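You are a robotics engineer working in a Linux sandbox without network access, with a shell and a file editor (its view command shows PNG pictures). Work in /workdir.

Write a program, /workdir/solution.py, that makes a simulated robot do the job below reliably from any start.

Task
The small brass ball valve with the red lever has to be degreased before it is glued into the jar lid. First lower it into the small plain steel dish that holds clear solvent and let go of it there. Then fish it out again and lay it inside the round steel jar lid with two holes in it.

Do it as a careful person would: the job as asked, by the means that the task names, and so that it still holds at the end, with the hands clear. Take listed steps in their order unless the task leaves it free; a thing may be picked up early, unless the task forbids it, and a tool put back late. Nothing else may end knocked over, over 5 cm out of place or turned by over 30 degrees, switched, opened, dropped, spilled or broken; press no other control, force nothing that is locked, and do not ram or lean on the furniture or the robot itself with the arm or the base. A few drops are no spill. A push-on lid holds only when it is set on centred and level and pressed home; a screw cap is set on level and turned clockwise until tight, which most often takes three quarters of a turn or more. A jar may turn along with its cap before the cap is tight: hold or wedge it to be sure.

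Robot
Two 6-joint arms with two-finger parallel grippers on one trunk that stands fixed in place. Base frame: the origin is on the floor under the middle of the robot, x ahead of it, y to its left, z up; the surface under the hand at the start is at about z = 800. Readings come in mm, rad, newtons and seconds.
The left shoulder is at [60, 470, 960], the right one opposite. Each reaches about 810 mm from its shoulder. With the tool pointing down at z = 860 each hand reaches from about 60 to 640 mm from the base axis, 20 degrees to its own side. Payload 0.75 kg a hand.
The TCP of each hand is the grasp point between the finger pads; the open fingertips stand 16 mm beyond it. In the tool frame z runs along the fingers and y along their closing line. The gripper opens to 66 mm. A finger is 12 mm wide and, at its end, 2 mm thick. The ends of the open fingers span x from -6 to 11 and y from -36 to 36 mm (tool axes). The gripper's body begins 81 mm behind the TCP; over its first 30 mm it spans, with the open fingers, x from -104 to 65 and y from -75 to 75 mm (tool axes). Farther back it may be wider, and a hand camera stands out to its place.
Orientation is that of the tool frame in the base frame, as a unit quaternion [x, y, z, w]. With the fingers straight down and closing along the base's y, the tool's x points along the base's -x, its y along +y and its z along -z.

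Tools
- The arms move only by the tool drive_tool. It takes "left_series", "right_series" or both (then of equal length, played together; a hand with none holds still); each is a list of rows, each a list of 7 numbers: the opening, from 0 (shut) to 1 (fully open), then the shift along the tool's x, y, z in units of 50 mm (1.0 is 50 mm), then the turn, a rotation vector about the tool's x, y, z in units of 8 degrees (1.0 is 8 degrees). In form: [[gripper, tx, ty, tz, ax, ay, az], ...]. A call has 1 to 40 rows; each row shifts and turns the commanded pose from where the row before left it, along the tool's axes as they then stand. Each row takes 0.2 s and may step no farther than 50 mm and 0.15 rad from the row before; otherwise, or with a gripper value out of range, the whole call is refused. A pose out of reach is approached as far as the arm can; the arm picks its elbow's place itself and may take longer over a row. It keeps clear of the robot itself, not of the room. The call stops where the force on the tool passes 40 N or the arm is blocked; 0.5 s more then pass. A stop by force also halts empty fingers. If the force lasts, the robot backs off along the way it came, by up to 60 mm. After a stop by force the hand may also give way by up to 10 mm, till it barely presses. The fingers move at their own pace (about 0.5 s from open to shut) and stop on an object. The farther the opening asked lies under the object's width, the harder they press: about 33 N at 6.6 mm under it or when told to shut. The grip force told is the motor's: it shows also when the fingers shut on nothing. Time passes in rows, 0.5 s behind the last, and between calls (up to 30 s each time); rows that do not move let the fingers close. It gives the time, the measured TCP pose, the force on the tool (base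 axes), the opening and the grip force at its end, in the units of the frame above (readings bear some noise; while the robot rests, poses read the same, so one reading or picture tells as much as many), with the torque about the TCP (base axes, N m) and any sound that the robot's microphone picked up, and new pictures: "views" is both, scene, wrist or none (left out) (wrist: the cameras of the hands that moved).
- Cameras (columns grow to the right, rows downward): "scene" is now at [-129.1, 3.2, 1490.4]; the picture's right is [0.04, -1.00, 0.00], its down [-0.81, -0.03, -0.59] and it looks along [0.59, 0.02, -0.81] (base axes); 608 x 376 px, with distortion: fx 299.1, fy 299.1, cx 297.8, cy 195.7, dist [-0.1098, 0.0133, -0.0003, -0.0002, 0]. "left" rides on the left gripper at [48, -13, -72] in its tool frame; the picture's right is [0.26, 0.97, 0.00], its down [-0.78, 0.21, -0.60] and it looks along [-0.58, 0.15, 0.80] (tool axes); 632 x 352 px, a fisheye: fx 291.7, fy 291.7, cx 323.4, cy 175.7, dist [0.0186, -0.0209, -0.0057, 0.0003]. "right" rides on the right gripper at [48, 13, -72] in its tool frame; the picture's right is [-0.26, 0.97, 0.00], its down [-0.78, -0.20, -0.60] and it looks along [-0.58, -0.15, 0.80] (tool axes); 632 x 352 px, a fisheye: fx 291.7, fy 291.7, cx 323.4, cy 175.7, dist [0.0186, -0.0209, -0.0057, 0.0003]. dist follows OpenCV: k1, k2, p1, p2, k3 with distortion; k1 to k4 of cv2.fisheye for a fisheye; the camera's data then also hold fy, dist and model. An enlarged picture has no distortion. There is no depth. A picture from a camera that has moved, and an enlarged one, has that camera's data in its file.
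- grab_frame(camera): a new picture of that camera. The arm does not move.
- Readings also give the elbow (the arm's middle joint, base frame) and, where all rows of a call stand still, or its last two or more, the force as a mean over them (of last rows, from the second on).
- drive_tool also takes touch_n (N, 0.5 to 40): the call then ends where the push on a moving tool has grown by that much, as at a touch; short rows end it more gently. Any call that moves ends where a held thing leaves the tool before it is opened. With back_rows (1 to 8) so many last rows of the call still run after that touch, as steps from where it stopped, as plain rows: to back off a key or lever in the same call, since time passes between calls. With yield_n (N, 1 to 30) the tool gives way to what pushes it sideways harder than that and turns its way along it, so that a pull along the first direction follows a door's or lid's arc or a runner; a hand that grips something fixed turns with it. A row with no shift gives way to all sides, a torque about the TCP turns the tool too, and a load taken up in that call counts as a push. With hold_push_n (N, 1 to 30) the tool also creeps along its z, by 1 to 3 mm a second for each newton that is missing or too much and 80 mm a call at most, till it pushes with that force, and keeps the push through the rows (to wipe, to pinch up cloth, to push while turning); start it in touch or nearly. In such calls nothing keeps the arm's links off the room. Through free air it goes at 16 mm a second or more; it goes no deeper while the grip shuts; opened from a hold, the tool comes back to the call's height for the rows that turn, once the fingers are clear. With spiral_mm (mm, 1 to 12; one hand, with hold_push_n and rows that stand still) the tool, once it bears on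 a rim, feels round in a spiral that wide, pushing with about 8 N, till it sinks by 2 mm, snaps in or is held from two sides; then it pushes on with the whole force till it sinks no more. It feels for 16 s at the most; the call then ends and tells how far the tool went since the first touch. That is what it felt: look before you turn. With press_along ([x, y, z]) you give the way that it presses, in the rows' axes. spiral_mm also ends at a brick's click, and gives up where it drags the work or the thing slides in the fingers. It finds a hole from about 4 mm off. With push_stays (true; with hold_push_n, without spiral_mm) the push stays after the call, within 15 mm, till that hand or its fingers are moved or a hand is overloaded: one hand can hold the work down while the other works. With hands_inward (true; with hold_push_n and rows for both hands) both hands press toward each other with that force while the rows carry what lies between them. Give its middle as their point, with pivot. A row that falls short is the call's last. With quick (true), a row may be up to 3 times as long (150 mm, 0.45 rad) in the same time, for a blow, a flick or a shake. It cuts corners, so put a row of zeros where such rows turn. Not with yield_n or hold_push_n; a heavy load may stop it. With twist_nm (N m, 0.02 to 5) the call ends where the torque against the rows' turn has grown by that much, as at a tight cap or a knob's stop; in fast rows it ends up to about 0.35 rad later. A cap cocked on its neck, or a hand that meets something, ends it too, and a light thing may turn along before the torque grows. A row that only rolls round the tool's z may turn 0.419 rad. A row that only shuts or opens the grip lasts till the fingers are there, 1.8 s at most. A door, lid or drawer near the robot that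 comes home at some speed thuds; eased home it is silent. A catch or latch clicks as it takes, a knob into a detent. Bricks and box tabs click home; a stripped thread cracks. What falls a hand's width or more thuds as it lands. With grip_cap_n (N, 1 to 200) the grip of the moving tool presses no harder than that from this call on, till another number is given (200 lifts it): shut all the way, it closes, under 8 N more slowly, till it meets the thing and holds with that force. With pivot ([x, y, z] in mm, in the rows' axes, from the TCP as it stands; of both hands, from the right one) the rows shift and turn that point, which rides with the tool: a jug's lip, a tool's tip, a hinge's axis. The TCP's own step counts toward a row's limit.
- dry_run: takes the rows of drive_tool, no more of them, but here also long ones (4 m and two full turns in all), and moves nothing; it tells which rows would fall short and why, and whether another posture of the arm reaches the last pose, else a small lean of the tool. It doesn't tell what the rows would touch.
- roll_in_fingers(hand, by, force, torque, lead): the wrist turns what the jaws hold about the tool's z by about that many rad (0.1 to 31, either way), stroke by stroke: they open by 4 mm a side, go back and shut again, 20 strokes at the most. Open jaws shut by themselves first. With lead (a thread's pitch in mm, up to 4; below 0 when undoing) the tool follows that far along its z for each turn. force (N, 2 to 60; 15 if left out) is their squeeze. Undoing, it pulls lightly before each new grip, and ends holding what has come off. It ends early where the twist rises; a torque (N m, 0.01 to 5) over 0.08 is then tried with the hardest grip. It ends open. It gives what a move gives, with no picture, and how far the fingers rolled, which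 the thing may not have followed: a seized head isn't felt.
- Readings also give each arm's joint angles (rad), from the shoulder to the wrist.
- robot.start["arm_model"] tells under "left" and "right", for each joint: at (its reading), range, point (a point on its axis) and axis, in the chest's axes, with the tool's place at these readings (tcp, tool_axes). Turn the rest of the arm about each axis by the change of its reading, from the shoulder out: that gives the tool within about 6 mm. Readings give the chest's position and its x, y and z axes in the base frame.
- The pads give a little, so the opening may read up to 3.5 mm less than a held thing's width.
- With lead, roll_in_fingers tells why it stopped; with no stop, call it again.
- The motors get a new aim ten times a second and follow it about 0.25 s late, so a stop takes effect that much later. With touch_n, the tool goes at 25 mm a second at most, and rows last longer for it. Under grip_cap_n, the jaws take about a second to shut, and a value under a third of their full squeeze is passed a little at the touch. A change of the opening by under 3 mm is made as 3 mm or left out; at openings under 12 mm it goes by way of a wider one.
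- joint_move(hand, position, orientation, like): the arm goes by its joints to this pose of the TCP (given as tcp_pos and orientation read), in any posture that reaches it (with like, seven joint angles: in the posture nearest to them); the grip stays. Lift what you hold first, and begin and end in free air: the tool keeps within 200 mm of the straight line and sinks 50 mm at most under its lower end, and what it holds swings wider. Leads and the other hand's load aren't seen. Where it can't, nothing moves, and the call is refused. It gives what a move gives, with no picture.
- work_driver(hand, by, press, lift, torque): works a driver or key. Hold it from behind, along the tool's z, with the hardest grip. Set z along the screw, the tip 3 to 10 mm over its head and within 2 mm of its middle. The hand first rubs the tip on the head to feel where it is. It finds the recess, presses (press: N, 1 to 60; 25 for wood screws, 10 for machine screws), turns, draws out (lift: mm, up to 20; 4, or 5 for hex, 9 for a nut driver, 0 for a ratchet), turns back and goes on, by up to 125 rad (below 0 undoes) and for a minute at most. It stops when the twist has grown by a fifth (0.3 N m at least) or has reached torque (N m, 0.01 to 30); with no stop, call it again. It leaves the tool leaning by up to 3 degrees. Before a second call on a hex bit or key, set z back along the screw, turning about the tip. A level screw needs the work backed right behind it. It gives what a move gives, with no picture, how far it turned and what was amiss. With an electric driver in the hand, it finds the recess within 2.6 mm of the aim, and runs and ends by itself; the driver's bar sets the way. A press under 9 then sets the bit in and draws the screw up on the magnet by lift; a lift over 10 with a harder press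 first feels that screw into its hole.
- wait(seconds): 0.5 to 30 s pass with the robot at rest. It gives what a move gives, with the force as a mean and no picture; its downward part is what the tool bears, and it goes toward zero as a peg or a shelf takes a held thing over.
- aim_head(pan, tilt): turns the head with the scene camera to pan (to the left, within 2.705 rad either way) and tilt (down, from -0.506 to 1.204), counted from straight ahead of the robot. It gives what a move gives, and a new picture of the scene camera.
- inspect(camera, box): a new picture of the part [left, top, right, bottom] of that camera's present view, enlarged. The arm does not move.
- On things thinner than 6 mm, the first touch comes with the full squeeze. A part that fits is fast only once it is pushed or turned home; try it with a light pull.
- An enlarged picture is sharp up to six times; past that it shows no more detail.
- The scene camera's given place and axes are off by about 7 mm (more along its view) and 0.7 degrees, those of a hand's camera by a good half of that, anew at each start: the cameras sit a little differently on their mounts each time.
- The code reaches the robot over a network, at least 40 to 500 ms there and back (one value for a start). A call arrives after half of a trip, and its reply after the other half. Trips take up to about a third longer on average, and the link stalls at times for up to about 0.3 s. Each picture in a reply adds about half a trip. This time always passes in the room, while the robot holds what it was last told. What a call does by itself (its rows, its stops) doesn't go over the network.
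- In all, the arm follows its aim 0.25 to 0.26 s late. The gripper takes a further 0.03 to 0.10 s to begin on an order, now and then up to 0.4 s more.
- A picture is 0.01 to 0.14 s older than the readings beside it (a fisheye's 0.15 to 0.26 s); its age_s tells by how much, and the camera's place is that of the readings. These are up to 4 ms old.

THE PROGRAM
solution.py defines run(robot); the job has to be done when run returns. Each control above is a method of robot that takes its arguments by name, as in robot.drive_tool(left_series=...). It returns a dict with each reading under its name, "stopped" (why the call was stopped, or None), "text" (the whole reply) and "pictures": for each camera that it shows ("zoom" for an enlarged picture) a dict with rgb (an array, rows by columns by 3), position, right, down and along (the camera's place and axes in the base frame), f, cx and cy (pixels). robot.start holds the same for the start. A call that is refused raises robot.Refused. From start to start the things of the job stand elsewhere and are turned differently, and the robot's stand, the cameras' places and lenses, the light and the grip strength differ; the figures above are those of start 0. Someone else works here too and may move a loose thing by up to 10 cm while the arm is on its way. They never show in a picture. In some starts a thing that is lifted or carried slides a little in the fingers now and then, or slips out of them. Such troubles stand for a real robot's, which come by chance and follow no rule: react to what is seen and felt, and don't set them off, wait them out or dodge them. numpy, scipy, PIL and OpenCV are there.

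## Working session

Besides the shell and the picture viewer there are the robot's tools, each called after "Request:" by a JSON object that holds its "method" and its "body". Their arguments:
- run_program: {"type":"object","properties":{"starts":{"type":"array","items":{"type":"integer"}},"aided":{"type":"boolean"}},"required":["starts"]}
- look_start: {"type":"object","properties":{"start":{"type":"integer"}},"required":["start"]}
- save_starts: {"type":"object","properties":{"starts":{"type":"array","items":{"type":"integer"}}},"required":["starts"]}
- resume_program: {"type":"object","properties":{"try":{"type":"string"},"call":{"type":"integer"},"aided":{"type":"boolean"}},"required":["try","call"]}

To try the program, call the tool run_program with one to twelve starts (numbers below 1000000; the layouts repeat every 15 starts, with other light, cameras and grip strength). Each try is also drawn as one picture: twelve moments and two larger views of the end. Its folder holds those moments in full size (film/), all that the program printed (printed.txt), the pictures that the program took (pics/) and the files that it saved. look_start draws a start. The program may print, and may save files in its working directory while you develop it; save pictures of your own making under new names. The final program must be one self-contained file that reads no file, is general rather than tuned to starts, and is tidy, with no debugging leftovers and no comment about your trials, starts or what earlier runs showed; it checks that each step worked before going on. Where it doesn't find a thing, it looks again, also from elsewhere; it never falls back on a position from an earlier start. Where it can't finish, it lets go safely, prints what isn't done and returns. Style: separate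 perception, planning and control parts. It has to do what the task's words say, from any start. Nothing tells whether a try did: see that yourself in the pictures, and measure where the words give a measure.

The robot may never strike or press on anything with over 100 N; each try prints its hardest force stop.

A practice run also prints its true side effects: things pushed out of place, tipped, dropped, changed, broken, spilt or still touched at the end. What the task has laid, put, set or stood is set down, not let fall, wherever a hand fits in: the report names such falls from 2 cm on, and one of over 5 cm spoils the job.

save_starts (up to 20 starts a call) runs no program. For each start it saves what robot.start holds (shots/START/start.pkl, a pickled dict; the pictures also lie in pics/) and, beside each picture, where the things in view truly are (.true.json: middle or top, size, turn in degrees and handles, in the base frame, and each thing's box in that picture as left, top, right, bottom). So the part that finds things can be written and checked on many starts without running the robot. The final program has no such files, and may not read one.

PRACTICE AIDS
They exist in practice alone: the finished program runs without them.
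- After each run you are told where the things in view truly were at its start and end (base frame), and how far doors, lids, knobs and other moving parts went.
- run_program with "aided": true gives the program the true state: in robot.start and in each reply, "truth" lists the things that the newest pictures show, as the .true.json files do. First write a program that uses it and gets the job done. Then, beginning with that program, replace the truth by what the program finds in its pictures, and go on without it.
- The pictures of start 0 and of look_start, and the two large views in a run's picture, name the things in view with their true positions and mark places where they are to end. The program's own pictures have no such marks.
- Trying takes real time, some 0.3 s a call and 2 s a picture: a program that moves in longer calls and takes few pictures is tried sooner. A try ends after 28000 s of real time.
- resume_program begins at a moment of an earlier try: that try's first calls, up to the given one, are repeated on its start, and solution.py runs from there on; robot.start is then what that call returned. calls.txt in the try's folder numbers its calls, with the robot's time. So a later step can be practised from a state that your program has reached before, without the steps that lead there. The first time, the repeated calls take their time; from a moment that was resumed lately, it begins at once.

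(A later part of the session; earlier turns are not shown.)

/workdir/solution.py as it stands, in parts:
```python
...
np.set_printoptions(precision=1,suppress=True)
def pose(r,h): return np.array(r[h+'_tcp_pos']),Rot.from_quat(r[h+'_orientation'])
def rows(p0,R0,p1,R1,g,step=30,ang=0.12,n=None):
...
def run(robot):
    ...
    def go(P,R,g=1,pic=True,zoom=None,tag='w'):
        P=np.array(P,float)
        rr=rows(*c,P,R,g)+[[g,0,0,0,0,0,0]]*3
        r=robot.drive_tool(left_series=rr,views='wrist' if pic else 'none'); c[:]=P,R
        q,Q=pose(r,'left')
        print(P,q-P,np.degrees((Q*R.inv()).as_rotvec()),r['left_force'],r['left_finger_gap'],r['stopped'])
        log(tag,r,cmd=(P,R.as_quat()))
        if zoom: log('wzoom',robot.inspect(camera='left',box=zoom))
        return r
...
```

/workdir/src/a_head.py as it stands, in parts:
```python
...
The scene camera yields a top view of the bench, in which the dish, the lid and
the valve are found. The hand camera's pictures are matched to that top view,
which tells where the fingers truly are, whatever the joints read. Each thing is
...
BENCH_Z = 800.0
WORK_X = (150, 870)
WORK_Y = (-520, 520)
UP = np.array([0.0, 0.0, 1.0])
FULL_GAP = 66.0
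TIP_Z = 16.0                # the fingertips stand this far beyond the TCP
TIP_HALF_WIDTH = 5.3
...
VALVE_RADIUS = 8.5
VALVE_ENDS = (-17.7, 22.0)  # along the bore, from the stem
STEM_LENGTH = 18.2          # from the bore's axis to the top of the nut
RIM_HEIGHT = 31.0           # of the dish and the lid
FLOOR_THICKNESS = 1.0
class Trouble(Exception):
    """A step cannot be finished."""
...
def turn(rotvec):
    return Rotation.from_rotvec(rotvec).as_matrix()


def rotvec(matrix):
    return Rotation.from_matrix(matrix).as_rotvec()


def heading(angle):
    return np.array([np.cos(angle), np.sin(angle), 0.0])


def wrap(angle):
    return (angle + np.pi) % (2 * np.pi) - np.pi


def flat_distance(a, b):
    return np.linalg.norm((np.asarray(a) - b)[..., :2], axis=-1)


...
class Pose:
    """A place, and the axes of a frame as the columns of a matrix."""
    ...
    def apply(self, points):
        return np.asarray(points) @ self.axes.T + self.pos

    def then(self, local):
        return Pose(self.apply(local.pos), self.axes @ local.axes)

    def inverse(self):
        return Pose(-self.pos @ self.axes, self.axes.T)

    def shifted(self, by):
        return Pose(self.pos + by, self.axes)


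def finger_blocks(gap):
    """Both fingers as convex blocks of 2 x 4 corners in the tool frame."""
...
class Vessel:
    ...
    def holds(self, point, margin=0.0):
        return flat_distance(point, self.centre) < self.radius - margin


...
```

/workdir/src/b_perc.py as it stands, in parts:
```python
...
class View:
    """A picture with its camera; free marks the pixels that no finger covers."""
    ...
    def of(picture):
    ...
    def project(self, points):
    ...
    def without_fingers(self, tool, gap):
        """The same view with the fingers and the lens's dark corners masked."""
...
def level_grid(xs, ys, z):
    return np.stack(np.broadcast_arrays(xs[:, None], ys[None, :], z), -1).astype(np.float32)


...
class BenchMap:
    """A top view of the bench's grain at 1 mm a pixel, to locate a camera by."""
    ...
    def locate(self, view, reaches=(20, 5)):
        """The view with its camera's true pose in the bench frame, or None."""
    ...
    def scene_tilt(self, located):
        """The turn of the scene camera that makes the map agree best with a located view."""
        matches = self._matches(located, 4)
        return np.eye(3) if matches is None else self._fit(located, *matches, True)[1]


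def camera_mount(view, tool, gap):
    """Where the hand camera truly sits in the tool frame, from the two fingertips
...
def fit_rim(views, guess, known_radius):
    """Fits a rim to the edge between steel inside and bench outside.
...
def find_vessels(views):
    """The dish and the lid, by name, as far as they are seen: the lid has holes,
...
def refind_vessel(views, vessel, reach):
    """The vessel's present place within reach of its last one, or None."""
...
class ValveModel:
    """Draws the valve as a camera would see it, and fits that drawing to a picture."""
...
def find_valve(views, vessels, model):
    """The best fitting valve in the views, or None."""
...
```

View /workdir/work/m1.png

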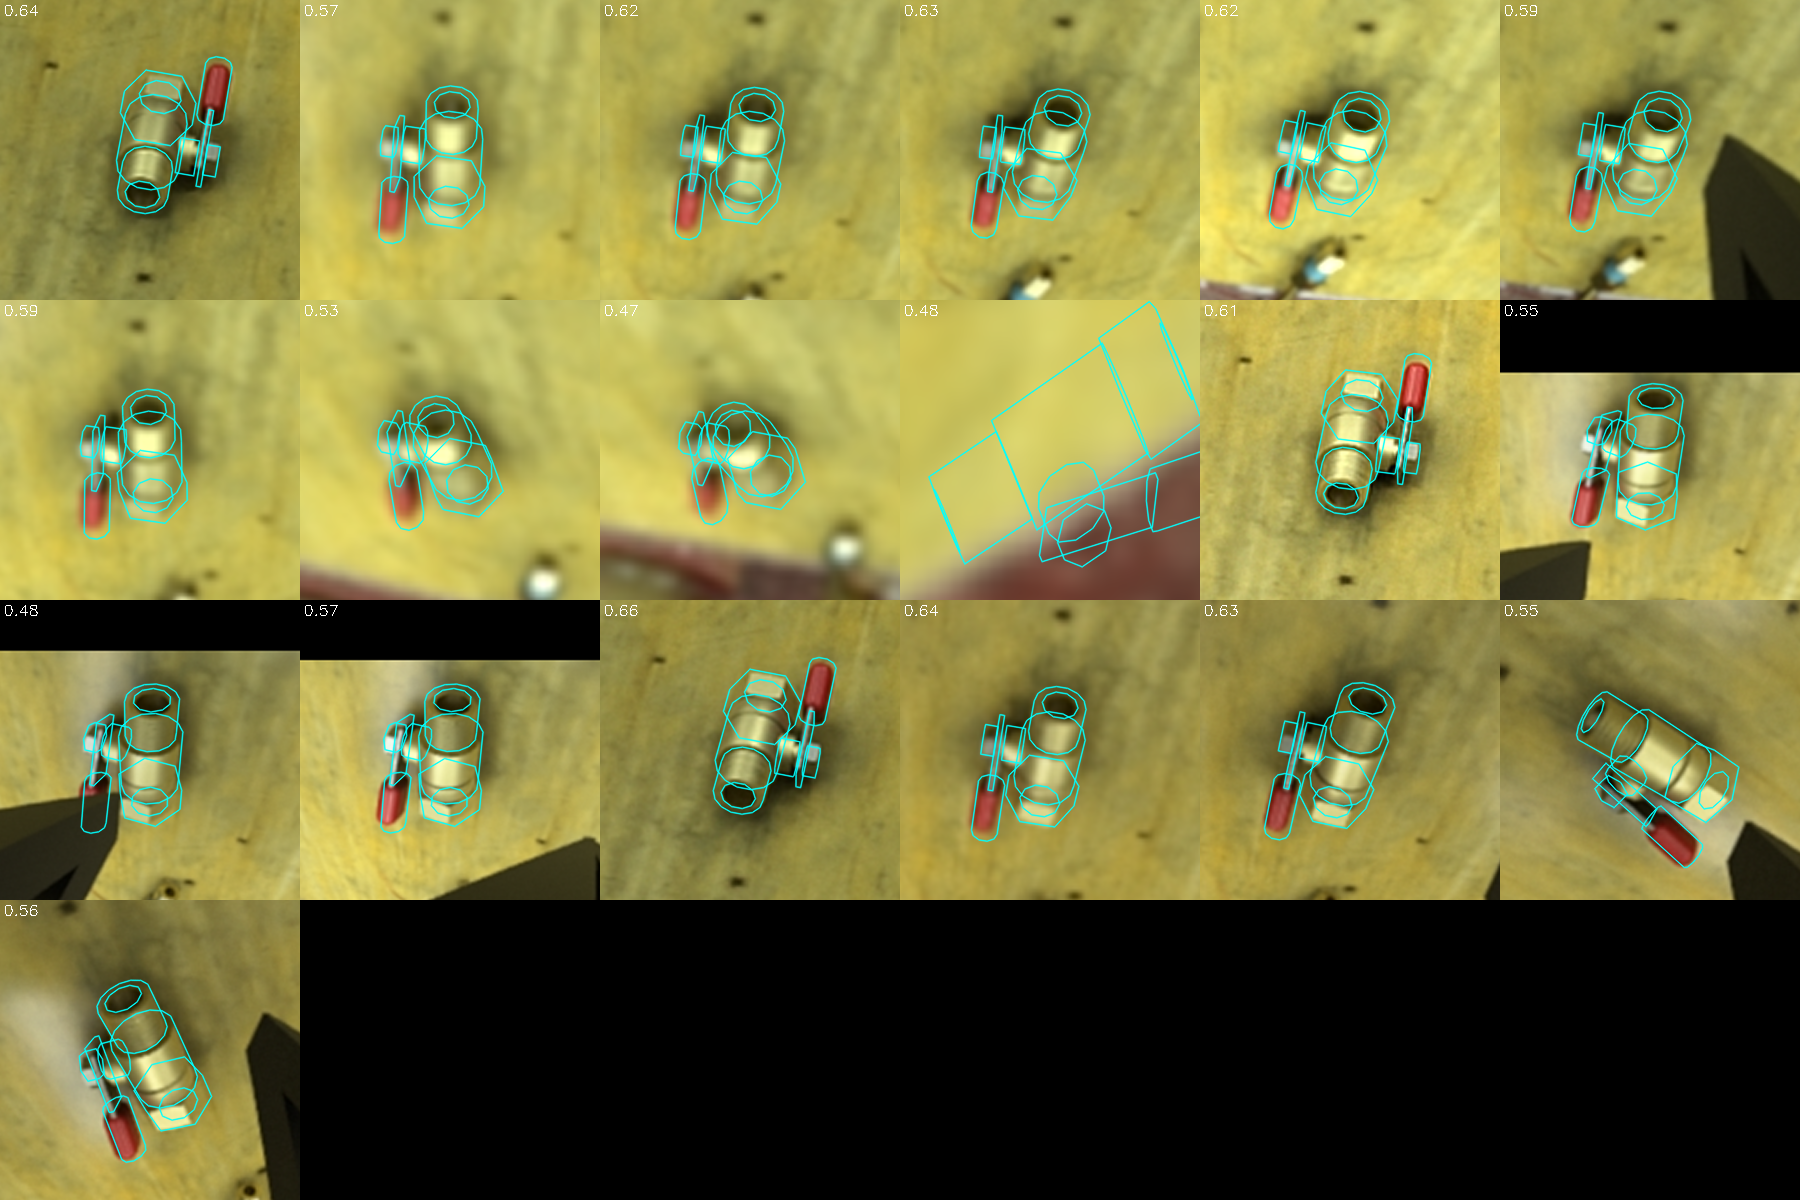

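```bash
cd /workdir && cat > src/c_plan.py <<'E'
# ------------------------------------------------------------------ planning

TIP_CLEARANCE = 1.5         # of the fingertips over the floor while they grip
WALL_CLEARANCE = 7.0


@dataclass(frozen=True)
class Stance:
    """A pose of the hand, given by the point between its fingertips, the heading
    towards which the fingers lean, and that lean; with the gap of the open fingers."""
    tip: np.ndarray
    yaw: float
    lean: float
    gap: float

    @property
    def pose(self):
        axes = turn(UP * self.yaw) @ turn([0, -self.lean, 0]) @ np.diag([-1.0, 1.0, -1.0])
        return Pose(self.tip - TIP_Z * axes[:, 2], axes)

    def at_height(self, height, back=0.0):
        tip = self.tip - back * heading(self.yaw)
        return replace(self, tip=np.array([tip[0], tip[1], BENCH_Z + height]))


@dataclass(frozen=True)
class Grasp:
    """A stance to grip in, the width to expect, and the gripped valve in the tool frame."""
    stance: Stance
    width: float
    held: Pose


def floor_under(point, vessels):
    return BENCH_Z + FLOOR_THICKNESS * any(vessel.holds(point) for vessel in vessels)


def hand_outline(gap):
    """Points along the fingers' edges, the camera and the rail, in the tool frame."""
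    edges = [np.linspace(near, far, 9).reshape(-1, 3) for near, far in finger_blocks(gap)]
    camera = [(x, y, z) for x, z in ((42, -80), (48, -76), (54, -72), (60, -78), (65, -84))
              for y in range(-26, 27, 13)]
    rail = [(x, y, -73) for x in (-25, 16) for y in range(-76, 77, 8)]
    return np.vstack(edges + [camera, rail])


def crowding(points, vessels):
    """By how much the points come nearer to a vessel's wall than they should."""
    over = np.maximum(points[:, 2] - BENCH_Z - RIM_HEIGHT, 0)
    gaps = [np.hypot(flat_distance(points, v.centre) - v.radius, over).min() for v in vessels]
    return max(WALL_CLEARANCE - min(gaps, default=np.inf), 0.0)


def cheapest(options, extra_cost):
    """The best of the (cost, option) pairs, once a costly-to-reckon extra is added."""
    best, least = None, np.inf
    for cost, option in sorted(options, key=lambda pair: pair[0]):
        if cost >= least:
            break
        total = cost + extra_cost(option)
        if total < least:
            best, least = option, total
    return best


def plan_grasp(valve, vessels, reachable):
    """Grips across body and stem, which puts no turning load on the lever; failing
    that, end to end. The hand leans as far as it must to reach."""
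    along = heading(valve.yaw)
    right = np.cross(along, UP)
    nut = STEM_LENGTH * np.cos(valve.roll)
    low, high = min(nut - 2 * abs(np.sin(valve.roll)), -VALVE_RADIUS), max(nut + 2 * abs(np.sin(valve.roll)), VALVE_RADIUS)
    across = (valve.centre + along + right * (low + high) / 2, high - low)
    endwise = (valve.centre + along * np.mean(VALVE_ENDS) - right * np.sign(nut), np.ptp(VALVE_ENDS))
    floor = floor_under(valve.centre, vessels)
    options = []
    for quarter, skew, lean, slack in itertools.product(
            range(4), np.radians([0, 4, -4, 8, -8, 12, -12, 20, -20, 30, -30]),
            np.radians(np.arange(5, 54, 2.0)), (20, 11)):
        middle, width = endwise if quarter % 2 else across
        square = valve.yaw + quarter * np.pi / 2
        rise = TIP_CLEARANCE + TIP_HALF_WIDTH * np.sin(lean)
        tip = middle + heading(square + skew) * (VALVE_RADIUS - rise) * np.tan(lean)
        stance = Stance(np.array([tip[0], tip[1], floor + rise]), wrap(square + skew), lean, width + slack)
        over_lever = quarter % 2 and heading(square) @ right * nut < 0
        cost = ((skew / 0.2) ** 2 + max(lean - 0.5, 0) / 0.12 + abs(lean - 0.26) + (20 - slack) / 5
                + 5 * (quarter % 2) + 6 * over_lever)
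        options.append((cost, (stance, width, middle, skew)))

    def hindrance(option):
        stance = option[0]
        if not reachable(stance):
            return np.inf
        return 2 * crowding(stance.pose.apply(hand_outline(stance.gap)), vessels)

    best = cheapest(options, hindrance)
    if best is None:
        raise Trouble("the valve lies out of reach")
    stance, width, middle, skew = best
    squared = replace(valve, centre=middle + turn(UP * skew) @ (valve.centre - middle), yaw=valve.yaw + skew)
    return Grasp(stance, width, stance.pose.inverse().then(squared.pose))


def plan_release(grasp, valve_corners, target, vessels, reachable, present_yaw):
    """The stance in which the held valve rests on the target's floor, near its middle."""
    body = grasp.held.apply(valve_corners)
    gap = grasp.width + 16
    tips = finger_blocks(gap)[0][0]
    options = []
    for swing, ease, ahead in itertools.product(
            np.radians(np.arange(-120, 121, 10)), np.radians(np.arange(-24, 25, 2.0)), (0, 10, -12, -24)):
        if grasp.stance.lean + ease >= 0:
            options.append((abs(swing) + abs(ease) / 0.08 + abs(ahead) / 12, (swing, ease, ahead)))

    def stance_of(option):
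        swing, ease, ahead = option
        stance = Stance(np.zeros(3), wrap(present_yaw + swing), grasp.stance.lean + ease, gap)
        points = stance.pose.apply(body)
        lowest = min(points[:, 2].min(), stance.pose.apply(tips)[:, 2].min() - 0.5)
        tip = target.centre + heading(stance.yaw) * ahead - (points.min(0) + points.max(0)) / 2
        return replace(stance, tip=np.array([tip[0], tip[1], BENCH_Z + FLOOR_THICKNESS - lowest]))

    def hindrance(option):
        stance = stance_of(option)
        if not reachable(stance):
            return np.inf
        return 3 * crowding(stance.pose.apply(np.vstack([hand_outline(gap), body])), vessels)

    best = cheapest(options, hindrance)
    if best is None:
        raise Trouble("the place for the valve is out of reach")
    return stance_of(best)


E
cat > src/d_ctrl.py <<'E'
# ------------------------------------------------------------------- control

class Arm:
    """One arm, moved in the bench frame by way of what its camera last told of it."""
    STRETCH_RESERVE = 18    # friction and sag grow large as the elbow straightens

    def __init__(self, robot, side):
        self.robot, self.side, self.reading = robot, side, robot.start
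        model = robot.start["arm_model"][side]
        _, shoulder, _, elbow, _, wrist, _ = np.array(model["point"], float)
        self.shoulder = shoulder + robot.start["chest position"]
        self.span = np.linalg.norm(elbow - shoulder) + np.linalg.norm(wrist - elbow) - self.STRETCH_RESERVE
        self.hand_length = np.linalg.norm(wrist - model["tcp"])
        self.command = self.read_pose
        self.gap_command = self.gap
        self.offset, self.skew = np.zeros(3), np.eye(3)
        self.mount = self.read_pose.inverse().then(View.of(robot.start["pictures"][side]).pose)

    @property
    def read_pose(self):
        return Pose(np.array(self.reading[self.side + "_tcp_pos"], float),
                    Rotation.from_quat(self.reading[self.side + "_orientation"]).as_matrix())

    @property
    def tool(self):
        """The best estimate of the tool's true pose."""
        read = self.read_pose
        return Pose(read.pos + self.offset, self.skew @ read.axes)

    @property
    def gap(self):
        return self.reading[self.side + "_finger_gap"]

    @property
    def stance(self):
        tool = self.tool
        yaw = np.arctan2(-tool.axes[0, 1], tool.axes[1, 1])
        lean = np.arctan2(tool.axes[:, 2] @ heading(yaw), -tool.axes[2, 2])
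        return Stance(tool.apply([0, 0, TIP_Z]), yaw, lean, self.gap)

    @property
    def height(self):
        return self.stance.tip[2] - BENCH_Z

    def bearing(self, point):
        return np.arctan2(point[1] - self.shoulder[1], point[0] - self.shoulder[0])

    def as_read(self, pose):
        return Pose(pose.pos - self.offset, self.skew.T @ pose.axes)

    def reaches(self, stance):
        wrist = self.as_read(stance.pose).apply([0, 0, -self.hand_length])
        return (np.linalg.norm(wrist - self.shoulder) < self.span and flat_distance(wrist, self.shoulder) > 190
                and abs(wrap(stance.yaw - self.bearing(wrist))) < 2.0)

    def correct(self, camera_pose):
        """Learns the readings' error from the true pose of the hand camera."""
        true, read = camera_pose.then(self.mount.inverse()), self.read_pose
        self.offset, self.skew = true.pos - read.pos, true.axes @ read.axes.T

    def _play(self, rows, picture=False):
        """Plays rows; False if they were stopped, which leaves the command at the reading."""
        for first in range(0, len(rows), 40):
            last = first + 40 >= len(rows)
            self.reading = self.robot.drive_tool(**{self.side + "_series": rows[first:first + 40]},
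                                                 views="wrist" if picture and last else "none")
            if self.reading["stopped"]:
                self.command = self.read_pose
                return False
        return True

    def _still(self, gap):
        return [float(np.clip(gap / FULL_GAP, 0, 1)), 0.0, 0.0, 0.0, 0.0, 0.0, 0.0]

    def drive(self, command, step, picture=False):
        """Takes the command along a straight line, easing in and out, at step mm a row."""
        start, shift = self.command, command.pos - self.command.pos
        swing = rotvec(start.axes.T @ command.axes)
        count = int(np.ceil(max(np.linalg.norm(shift) / step, np.linalg.norm(swing) / 0.08, 1)))
        marks = (1 - np.cos(np.linspace(0, np.pi, count + 1))) / 2
        rows = [[self._still(self.gap_command)[0],
                 *(shift * (b - a) @ start.axes @ turn(swing * a) / 50).tolist(),
                 *(swing * (b - a) / np.radians(8)).tolist()] for a, b in zip(marks, marks[1:])]
        self.command = command
        return self._play(rows + [self._still(self.gap_command)] * (2 if picture else 1), picture)

    def move(self, stance, step=18, picture=False):
        return self.drive(self.as_read(stance.pose), step, picture)

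    def rise(self, height):
        """Lifts the fingertips straight up to about this height over the bench."""
        for _ in range(4):
            missing = height - self.height
            if missing < 6:
                return
            self.drive(self.command.shifted(UP * (missing + 6)), 10)
        if height - self.height > 15:
            raise Trouble("the hand does not come up")

    def settle(self, stance):
        """Works the last millimetres against the joints' friction, by the readings,
        and never presses far down. Returns what is then still missing."""
        floor = self.command.pos[2] + min(stance.pose.pos[2] - self.tool.pos[2], 0) - 5
        for _ in range(5):
            miss = stance.tip - self.stance.tip
            if np.linalg.norm(miss[:2]) < 1.5 and -1.0 < miss[2] < 2.0:
                break
            miss[2] = max(miss[2], floor - self.command.pos[2])
            if not self.drive(self.command.shifted(miss), 4):
                break
        return stance.tip - self.stance.tip

    def set_gap(self, gap, stages=1):
        gaps = np.linspace(self.gap, gap, stages + 1)[1:]
        self.gap_command = gap
        self._play([self._still(stage) for stage in gaps] + [self._still(gap)] * 2)

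    def view(self, box=None):
        """The hand camera's present picture, or an enlarged part, posed in the bench frame."""
        if box is not None:
            picture = self.robot.inspect(camera=self.side, box=box)["pictures"]["zoom"]
        else:
            picture = (self.reading.get("pictures") or {}).get(self.side)
            picture = picture or self.robot.grab_frame(camera=self.side)["pictures"][self.side]
        view = View.of(picture)
        axes = self.skew @ view.pose.axes
        return replace(view, pose=Pose(self.tool.apply(self.mount.pos), axes))

    def park(self):
        """Takes the empty hand up and aside, out of the scene camera's way."""
        self.rise(110)
        aside = self.shoulder + [240, np.sign(self.shoulder[1]) * 50, 125]
        self.move(Stance(aside, 0.0, 0.0, FULL_GAP), step=28)


class Head:
    """The scene camera, which looks at the bench in enlarged tiles."""
    TILE = np.array([0.40, 0.25])   # in focal lengths

    def __init__(self, robot):
        self.robot = robot
        self.tilt_error = np.eye(3)
        self.wide = None

    def aim(self, pan, tilt):
        self.wide = View.of(self.robot.aim_head(pan=pan, tilt=tilt)["pictures"]["scene"])

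    def levelled(self, view):
        return replace(view, pose=Pose(view.pose.pos, self.tilt_error @ view.pose.axes))

    def tiles(self, x_range, y_range):
        """Enlarged views that cover this part of the bench."""
        pixels = self.wide.project(level_grid(np.linspace(*x_range, 25), np.linspace(*y_range, 25), BENCH_Z))
        size, limit = self.TILE * self.wide.focal, np.array(self.wide.rgb.shape[1::-1])
        pixels = np.clip(pixels.reshape(-1, 2), 1, limit - 1)
        low = np.minimum(pixels.min(0), limit - size)
        spare = np.maximum(pixels.max(0) - low - size, 0)
        counts = np.ceil(spare / (0.88 * size)).astype(int) + 1
        views = []
        for corner in itertools.product(*(np.linspace(a, a + b, n) for a, b, n in zip(low, spare, counts))):
            if ((pixels >= corner) & (pixels <= corner + size)).all(1).sum() > 12:
                box = [int(v) for v in (*corner, *(corner + size))]
                views.append(self.levelled(View.of(self.robot.inspect(camera="scene", box=box)["pictures"]["zoom"])))
        return views


E
cat > src/e_job.py <<'E'
# ------------------------------------------------------------------- the job

class Job:
    CARRY = 62              # height of the fingertips over the bench between places
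    HOVER = 46              # the same, just over the rims
    NEAR = 20               # the same, for the last look before a grip
    SOAK_SECONDS = 5
    DRIP_SECONDS = 2

    def __init__(self, robot):
        self.robot = robot
        self.arms = [Arm(robot, side) for side in ("left", "right")]
        self.arm = self.arms[0]
        self.head = Head(robot)
        self.model = ValveModel()
        self.bench = None
        self.vessels = {}
        self.valve = None
        self.grasp = None

    # looking

    def note_things(self, views):
        self.vessels.update(find_vessels(views))
        self.valve = find_valve(views, self.vessels.values(), self.model)

    def survey(self):
        """Finds the things, picks the arm, and calibrates both cameras against each other."""
        for arm in self.arms:
            arm.park()
        for pan, tilt in ((0.0, 0.87), (0.2, 0.8), (-0.2, 0.95)):
            self.head.aim(pan, tilt)
            views = self.head.tiles(WORK_X, WORK_Y)
            self.vessels = {}
            self.note_things(views)
            if len(self.vessels) == 2 and self.valve:
                break
        if len(self.vessels) < 2:
            raise Trouble("the dish and the lid were not both found")
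        places = [thing.centre for thing in (*self.vessels.values(), self.valve) if thing]
        self.arm = min(self.arms, key=lambda arm: flat_distance(places, arm.shoulder).max())
        self.bench = BenchMap(views)
        self.calibrate(views, places[-1])

    def calibrate(self, views, towards):
        arm, mounts, levelled = self.arm, [], False
        yaw = arm.bearing(towards)
        for distance, swing, height in ((440, 0, 130), (480, 0.1, 100), (420, -0.25, 110),
                                        (470, 0.3, 120), (380, 0.15, 100), (500, -0.15, 100)):
            tip = arm.shoulder + distance * heading(yaw + swing)
            arm.move(Stance(tip, yaw / 2, 0.1, FULL_GAP).at_height(height), step=25, picture=True)
            view = arm.view()
            if not levelled:
                located = self.bench.locate(view.without_fingers(arm.tool, arm.gap), (42, 10, 4))
                if located is not None:
                    self.head.tilt_error = self.bench.scene_tilt(located)
                    views = [self.head.levelled(tile) for tile in views]
                    self.bench = BenchMap(views)
                    self.note_things(views)
                    arm.correct(located.pose)
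                    levelled = True
            tips = view.project(arm.tool.apply([[0, y * arm.gap / 2, TIP_Z] for y in (-1, 1)]))
            zoom = arm.view([int(v) for v in (*(tips.min(0) - 42), *(tips.max(0) + 42))])
            mount = camera_mount(zoom, arm.tool, arm.gap)
            if mount is not None:
                agreed = any(np.linalg.norm(mount.pos - other) < 1.0 for other in mounts)
                mounts.append(mount.pos)
                if agreed and levelled:
                    arm.mount = Pose(mount.pos, arm.mount.axes)
                    self.look()
                    return
        raise Trouble("the hand camera could not be calibrated")

    def look(self):
        """The hand camera's view; corrects the arm's pose by it where enough bench shows."""
        view = self.arm.view().without_fingers(self.arm.tool, self.arm.gap)
        located = self.bench.locate(view) or self.bench.locate(view, (42, 10, 4))
        if located is None:
            return view
        self.arm.correct(located.pose)
        return located

    def spot_valve(self, view):
        """Updates the valve from a hand camera's view; False if it does not show there."""
        valve = find_valve([view], self.vessels.values(), self.model)
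        if valve is not None:
            self.valve = valve
        return valve is not None

    def search_valve(self):
        """Looks for the valve from aside with the scene camera, then with the hand's."""
        arm = self.arm
        around = [thing.centre for thing in (self.valve, *self.vessels.values()) if thing]
        arm.park()
        self.note_things(self.head.tiles(WORK_X, WORK_Y))
        if self.valve is not None:
            return
        for place, swing in itertools.product(around, (0.0, 1.0, -1.0)):
            yaw = arm.bearing(place) + swing
            stances = [Stance(place, yaw, 0.1, FULL_GAP).at_height(130, back) for back in (40, 110, 180)]
            stance = next(filter(arm.reaches, stances), None)
            if stance is not None:
                arm.move(stance, step=25, picture=True)
                if self.spot_valve(self.look()):
                    return
        raise Trouble("the valve was not found")

    def spot_vessel(self, name, view):
        """Updates a vessel from the hand camera's view or else the scene camera's."""
        last = self.vessels[name]
        found = refind_vessel([view], last, 10)
        if found is None:
            span = np.array([-1, 1]) * (last.radius + 115)
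            views = self.head.tiles(last.centre[0] + span, last.centre[1] + span)
            found = refind_vessel(views, last, 125)
        if found is not None:
            self.vessels[name] = found
        return found is not None

    # handling

    def travel(self, stance):
        """Goes to a stance clear of the rims, and stays clear of them on the way."""
        arm = self.arm
        if flat_distance(stance.tip, arm.stance.tip) > 15 or abs(wrap(stance.yaw - arm.stance.yaw)) > 0.2:
            arm.rise(self.CARRY - 8)
            if stance.tip[2] < BENCH_Z + self.CARRY and not arm.move(stance.at_height(self.CARRY)):
                return False
        return arm.move(stance, step=16, picture=True)

    def holding(self):
        return self.grasp is not None and self.arm.gap > 9

    def approach_valve(self):
        """Brings the open fingers down round the valve; the grasp, or None if it has to be tried anew."""
        arm = self.arm
        for height in (self.HOVER, self.HOVER, self.HOVER, self.NEAR):
            pass
        grasp = plan_grasp(self.valve, self.vessels.values(), arm.reaches)
        arm.gap_command = grasp.stance.gap
        for height, step in ((self.HOVER, None), (self.NEAR, 7)):
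            aim = grasp.stance.at_height(height)
            if not (arm.move(aim, step, picture=True) if step else self.travel(aim)):
                return None
            view = self.look()
            if not self.spot_valve(view):
                if height == self.HOVER:
                    self.search_valve()
                return None
            grasp = plan_grasp(self.valve, self.vessels.values(), arm.reaches)
            if flat_distance(grasp.stance.tip, aim.tip) > 12 or abs(wrap(grasp.stance.yaw - aim.yaw)) > 0.3:
                return None
        lag = arm.command.pos - arm.read_pose.pos
        if not arm.drive(arm.as_read(grasp.stance.at_height(grasp.stance.tip[2] - BENCH_Z + 3).pose).shifted(lag), 4):
            return None
        miss = arm.settle(grasp.stance)
        return grasp if np.linalg.norm(miss[:2]) < 4 and miss[2] > -3.5 else None

    def pick(self):
        arm = self.arm
        for _ in range(8):
            if self.valve is None:
                self.search_valve()
            grasp = self.approach_valve()
            if grasp is not None:
                arm.set_gap(0, stages=5)
                if abs(arm.gap - grasp.width + 1.5) < 5:
                    self.grasp = grasp
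                    arm.rise(self.CARRY - 8)
                    if self.holding():
                        return
                self.grasp = None
                arm.set_gap(grasp.stance.gap)
            arm.rise(self.HOVER)
        raise Trouble("the valve could not be gripped")

    def set_down(self, name):
        """Lowers the held valve into a vessel and lets go; False if it was lost on the way."""
        arm = self.arm
        for attempt in range(6):
            place = plan_release(self.grasp, self.model.corners, self.vessels[name], self.vessels.values(),
                                 arm.reaches, arm.stance.yaw)
            for height, back in ((self.CARRY, 60), (self.HOVER + 4, 0)):
                last = self.vessels[name]
                arrived = self.travel(place.at_height(height, back))
                if not self.holding():
                    return False
                if not (arrived and self.spot_vessel(name, self.look())
                        and flat_distance(self.vessels[name].centre, last.centre) < 6):
                    break
            else:
                place = plan_release(self.grasp, self.model.corners, self.vessels[name], self.vessels.values(),
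                                     arm.reaches, place.yaw)
                arrived = arm.move(place.at_height(place.tip[2] - BENCH_Z + 10), step=6, picture=True)
                if not self.holding():
                    return False
                self.look()
                if arrived and arm.settle(place)[2] > -12:
                    held = self.holding()
                    arm.set_gap(place.gap, stages=3)
                    self.grasp = None
                    return held
        raise Trouble(f"the valve could not be lowered into the {name}")

    def transfer(self, name):
        """Takes the valve from where it lies to a vessel, till it is seen to lie in there."""
        arm = self.arm
        for _ in range(5):
            self.pick()
            if self.vessels["dish"].holds(arm.stance.tip):
                arm.reading = self.robot.wait(seconds=self.DRIP_SECONDS)
            laid = self.set_down(name)
            self.grasp = None
            if not laid:
                print("The valve slipped out of the fingers; picking it up again.")
                arm.set_gap(FULL_GAP * 0.7)
            arm.rise(self.HOVER + 4)
            if not self.spot_valve(self.look()):
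                self.search_valve()
            if laid and self.vessels[name].holds(self.valve.centre, VALVE_RADIUS):
                return
        raise Trouble(f"the valve did not stay in the {name}")

    def soak(self):
        self.arm.reading = self.robot.wait(seconds=self.SOAK_SECONDS)

    def withdraw(self):
        """Sets down what is still held, right below, and takes the hand away."""
        arm = self.arm
        if self.holding():
            arm.move(arm.stance.at_height(self.grasp.stance.tip[2] - BENCH_Z + 3), step=5)
            arm.set_gap(self.grasp.stance.gap, stages=3)
            self.grasp = None
        arm.park()


def run(robot):
    job = Job(robot)
    steps = [("find the valve, the dish and the lid", job.survey),
             ("lower the valve into the solvent", lambda: job.transfer("dish")),
             ("let it soak", job.soak),
             ("lay it in the lid", lambda: job.transfer("lid"))]
    try:
        while steps:
            steps[0][1]()
            steps.pop(0)
        print("Done: the valve has been in the solvent and lies in the lid.")
    except (Trouble, robot.Refused) as reason:
        print(f"Not done: {'; '.join(name for name, _ in steps)} ({reason}).")
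    try:
        job.withdraw()
    except (Trouble, robot.Refused) as reason:
        print(f"Not done: take the hand away ({reason}).")
E
cat > src/z_dev.py <<'E'


# ---- development recorder
import pickle as _pk, functools as _ft, time as _time
np.set_printoptions(precision=1, suppress=True, linewidth=220)
_LOG = []; _REC = []; _J = [None]; _N = [0]
def _say(*a): _LOG.append(' '.join(str(x) for x in a))
def _vs(v): return v and '%s yaw %.0f roll %.0f score %.2f' % (v.centre, np.degrees(v.yaw), np.degrees(v.roll), v.score)
def _ss(s): return s and '%s yaw %.0f lean %.0f gap %.1f' % (s.tip, np.degrees(s.yaw), np.degrees(s.lean), s.gap)
def _vd(v): return dict(rgb=cv2.imencode('.png', v.rgb)[1], free=cv2.imencode('.png', v.free)[1], pos=v.pose.pos, axes=v.pose.axes, focal=v.focal, middle=v.middle, model=v.model, dist=v.dist)
def _hook(owner, name, after, before=None):
    f = getattr(owner, name) if owner else globals()[name]
    @_ft.wraps(f)
    def g(*a, **k):
        if before: before(*a, **k)
        r = f(*a, **k)
        if after: after(r, *a, **k)
        return r
    if owner: setattr(owner, name, g)
    else: globals()[name] = g
def _played(r, arm, rows, *a, **k):
    rd = arm.reading
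    _say('  #%d t=%.0f' % (_N[0], rd['clock']), arm.side[0], len(rows), 'tip', _ss(arm.stance), 'lag', arm.command.pos - arm.read_pose.pos, 'F', np.round(rd[arm.side + '_force']), 'grip', rd[arm.side + '_grip_force'], rd['stopped'] or '', *[l for l in rd['text'].split('\n') if any(w in l for w in ('sound', 'heard', 'short', 'microphone'))])
_hook(Arm, '_play', _played)
_hook(Arm, 'correct', lambda r, arm, c: _say('    correct', arm.offset, np.degrees(rotvec(arm.skew)), 'tip', _ss(arm.stance)))
_hook(BenchMap, 'locate', lambda r, *a, **k: r is None and _say('    LOCATE FAILED'))
_hook(None, 'camera_mount', lambda r, *a: _say('    mount', r and r.pos))
def _fv(r, views, ves, model, *a, **k):
    _say('    find_valve', len(views), _vs(r)); _REC.append(dict(kind='valve', n=_N[0], views=[_vd(v) for v in views], vessels=[(v.centre, v.radius) for v in ves], res=r and (r.centre, r.yaw, r.roll, r.score)))
_hook(None, 'find_valve', _fv)
_hook(None, 'find_vessels', lambda r, v: _say('    vessels', {k: (x.centre[:2], round(float(x.radius), 1)) for k, x in r.items()}))
def _rv(r, views, last, reach, *a, **k):
    _say('    refind', len(views), reach, last.centre[:2], '->', r and r.centre[:2], r and np.round(np.array(fit_rim(views, r, True)[1:]) * 100)); _REC.append(dict(kind='vessel', n=_N[0], views=[_vd(v) for v in views], last=(last.centre, last.radius), reach=reach, res=r and r.centre))
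_hook(None, 'refind_vessel', _rv)
def _lk(r, job, *a, **k):
    t = job.arm.tool; _REC.append(dict(kind='look', n=_N[0], views=[_vd(r)], tool=(t.pos, t.axes), gap=job.arm.gap, held=job.grasp and (job.grasp.held.pos, job.grasp.held.axes)))
_hook(Job, 'look', _lk)
_hook(None, 'plan_grasp', lambda r, *a: _say('    plan_grasp', _ss(r.stance), 'w %.1f' % r.width))
_hook(None, 'plan_release', lambda r, *a: _say('    plan_release', _ss(r)))
for _m in ('survey', 'pick', 'set_down', 'search_valve', 'withdraw'):
    _hook(Job, _m, None, (lambda m: lambda job, *a: _say('==', m, *a))(_m))
class _Counting:
    def __init__(s, robot): s._r = robot; s.start = robot.start; s.Refused = robot.Refused
    def __getattr__(s, n):
        f = getattr(s._r, n)
        def g(**k): _N[0] += 1; return f(**k)
        return g
_run = run
def run(robot):
    try: _run(_Counting(robot))
    finally:
        open('dev.txt', 'w').write('\n'.join(_LOG) + '\n'); _pk.dump(_REC, open('rec.pkl', 'wb'))
E
cat > build.sh <<'E'
#!/bin/sh
cd /workdir; cat src/a_head.py src/b_perc.py src/c_plan.py src/d_ctrl.py src/e_job.py > work/sol.py
if [ "$1" = final ]; then cp work/sol.py solution.py; else cat work/sol.py src/z_dev.py $2 > solution.py; fi
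python3 -c "import ast;ast.parse(open('solution.py').read())"
E
chmod +x build.sh; ./build.sh && python3 -c "import solution"
```

```text
(no output)
```

Request:
{"method": "run_program", "body": {"starts": [2]}}

```text
start 2: the program ran to its end; ended at 133 s after 54 calls; force stops 0; side effects: none; picture: runs/008_start2/film.png
truly, at the start (base frame, mm): 
truly, at the end (base frame, mm): brass ball valve middle [627.0, 171.0, 808.0], turned -90.0 degrees; steel solvent dish middle [408.0, 220.0, 816.0], turned -109.0 degrees; steel jar lid middle [320.0, -46.0, 815.0], turned -8.0 degrees; brass lock nut middle [446.0, 610.0, 803.0], turned -50.0 degrees; sandpaper scrap middle [479.0, 578.0, 801.0], its own corners [[437.0, 575.0, 800.0], [471.0, 537.0, 805.0], [520.0, 581.0, 802.0], [485.0, 620.0, 802.0]], 100% lying open; blue shop towel middle [605.0, -411.0, 811.0], its own corners [[544.0, -352.0, 803.0], [540.0, -363.0, 808.0], [524.0, -373.0, 810.0], [544.0, -352.0, 818.0]], 29% lying open; hand brush middle [547.0, -743.0, 818.0], turned -86.0 degrees
Not done: lower the valve into the solvent; let it soak; lay it in the lid (the valve could not be gripped).
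```

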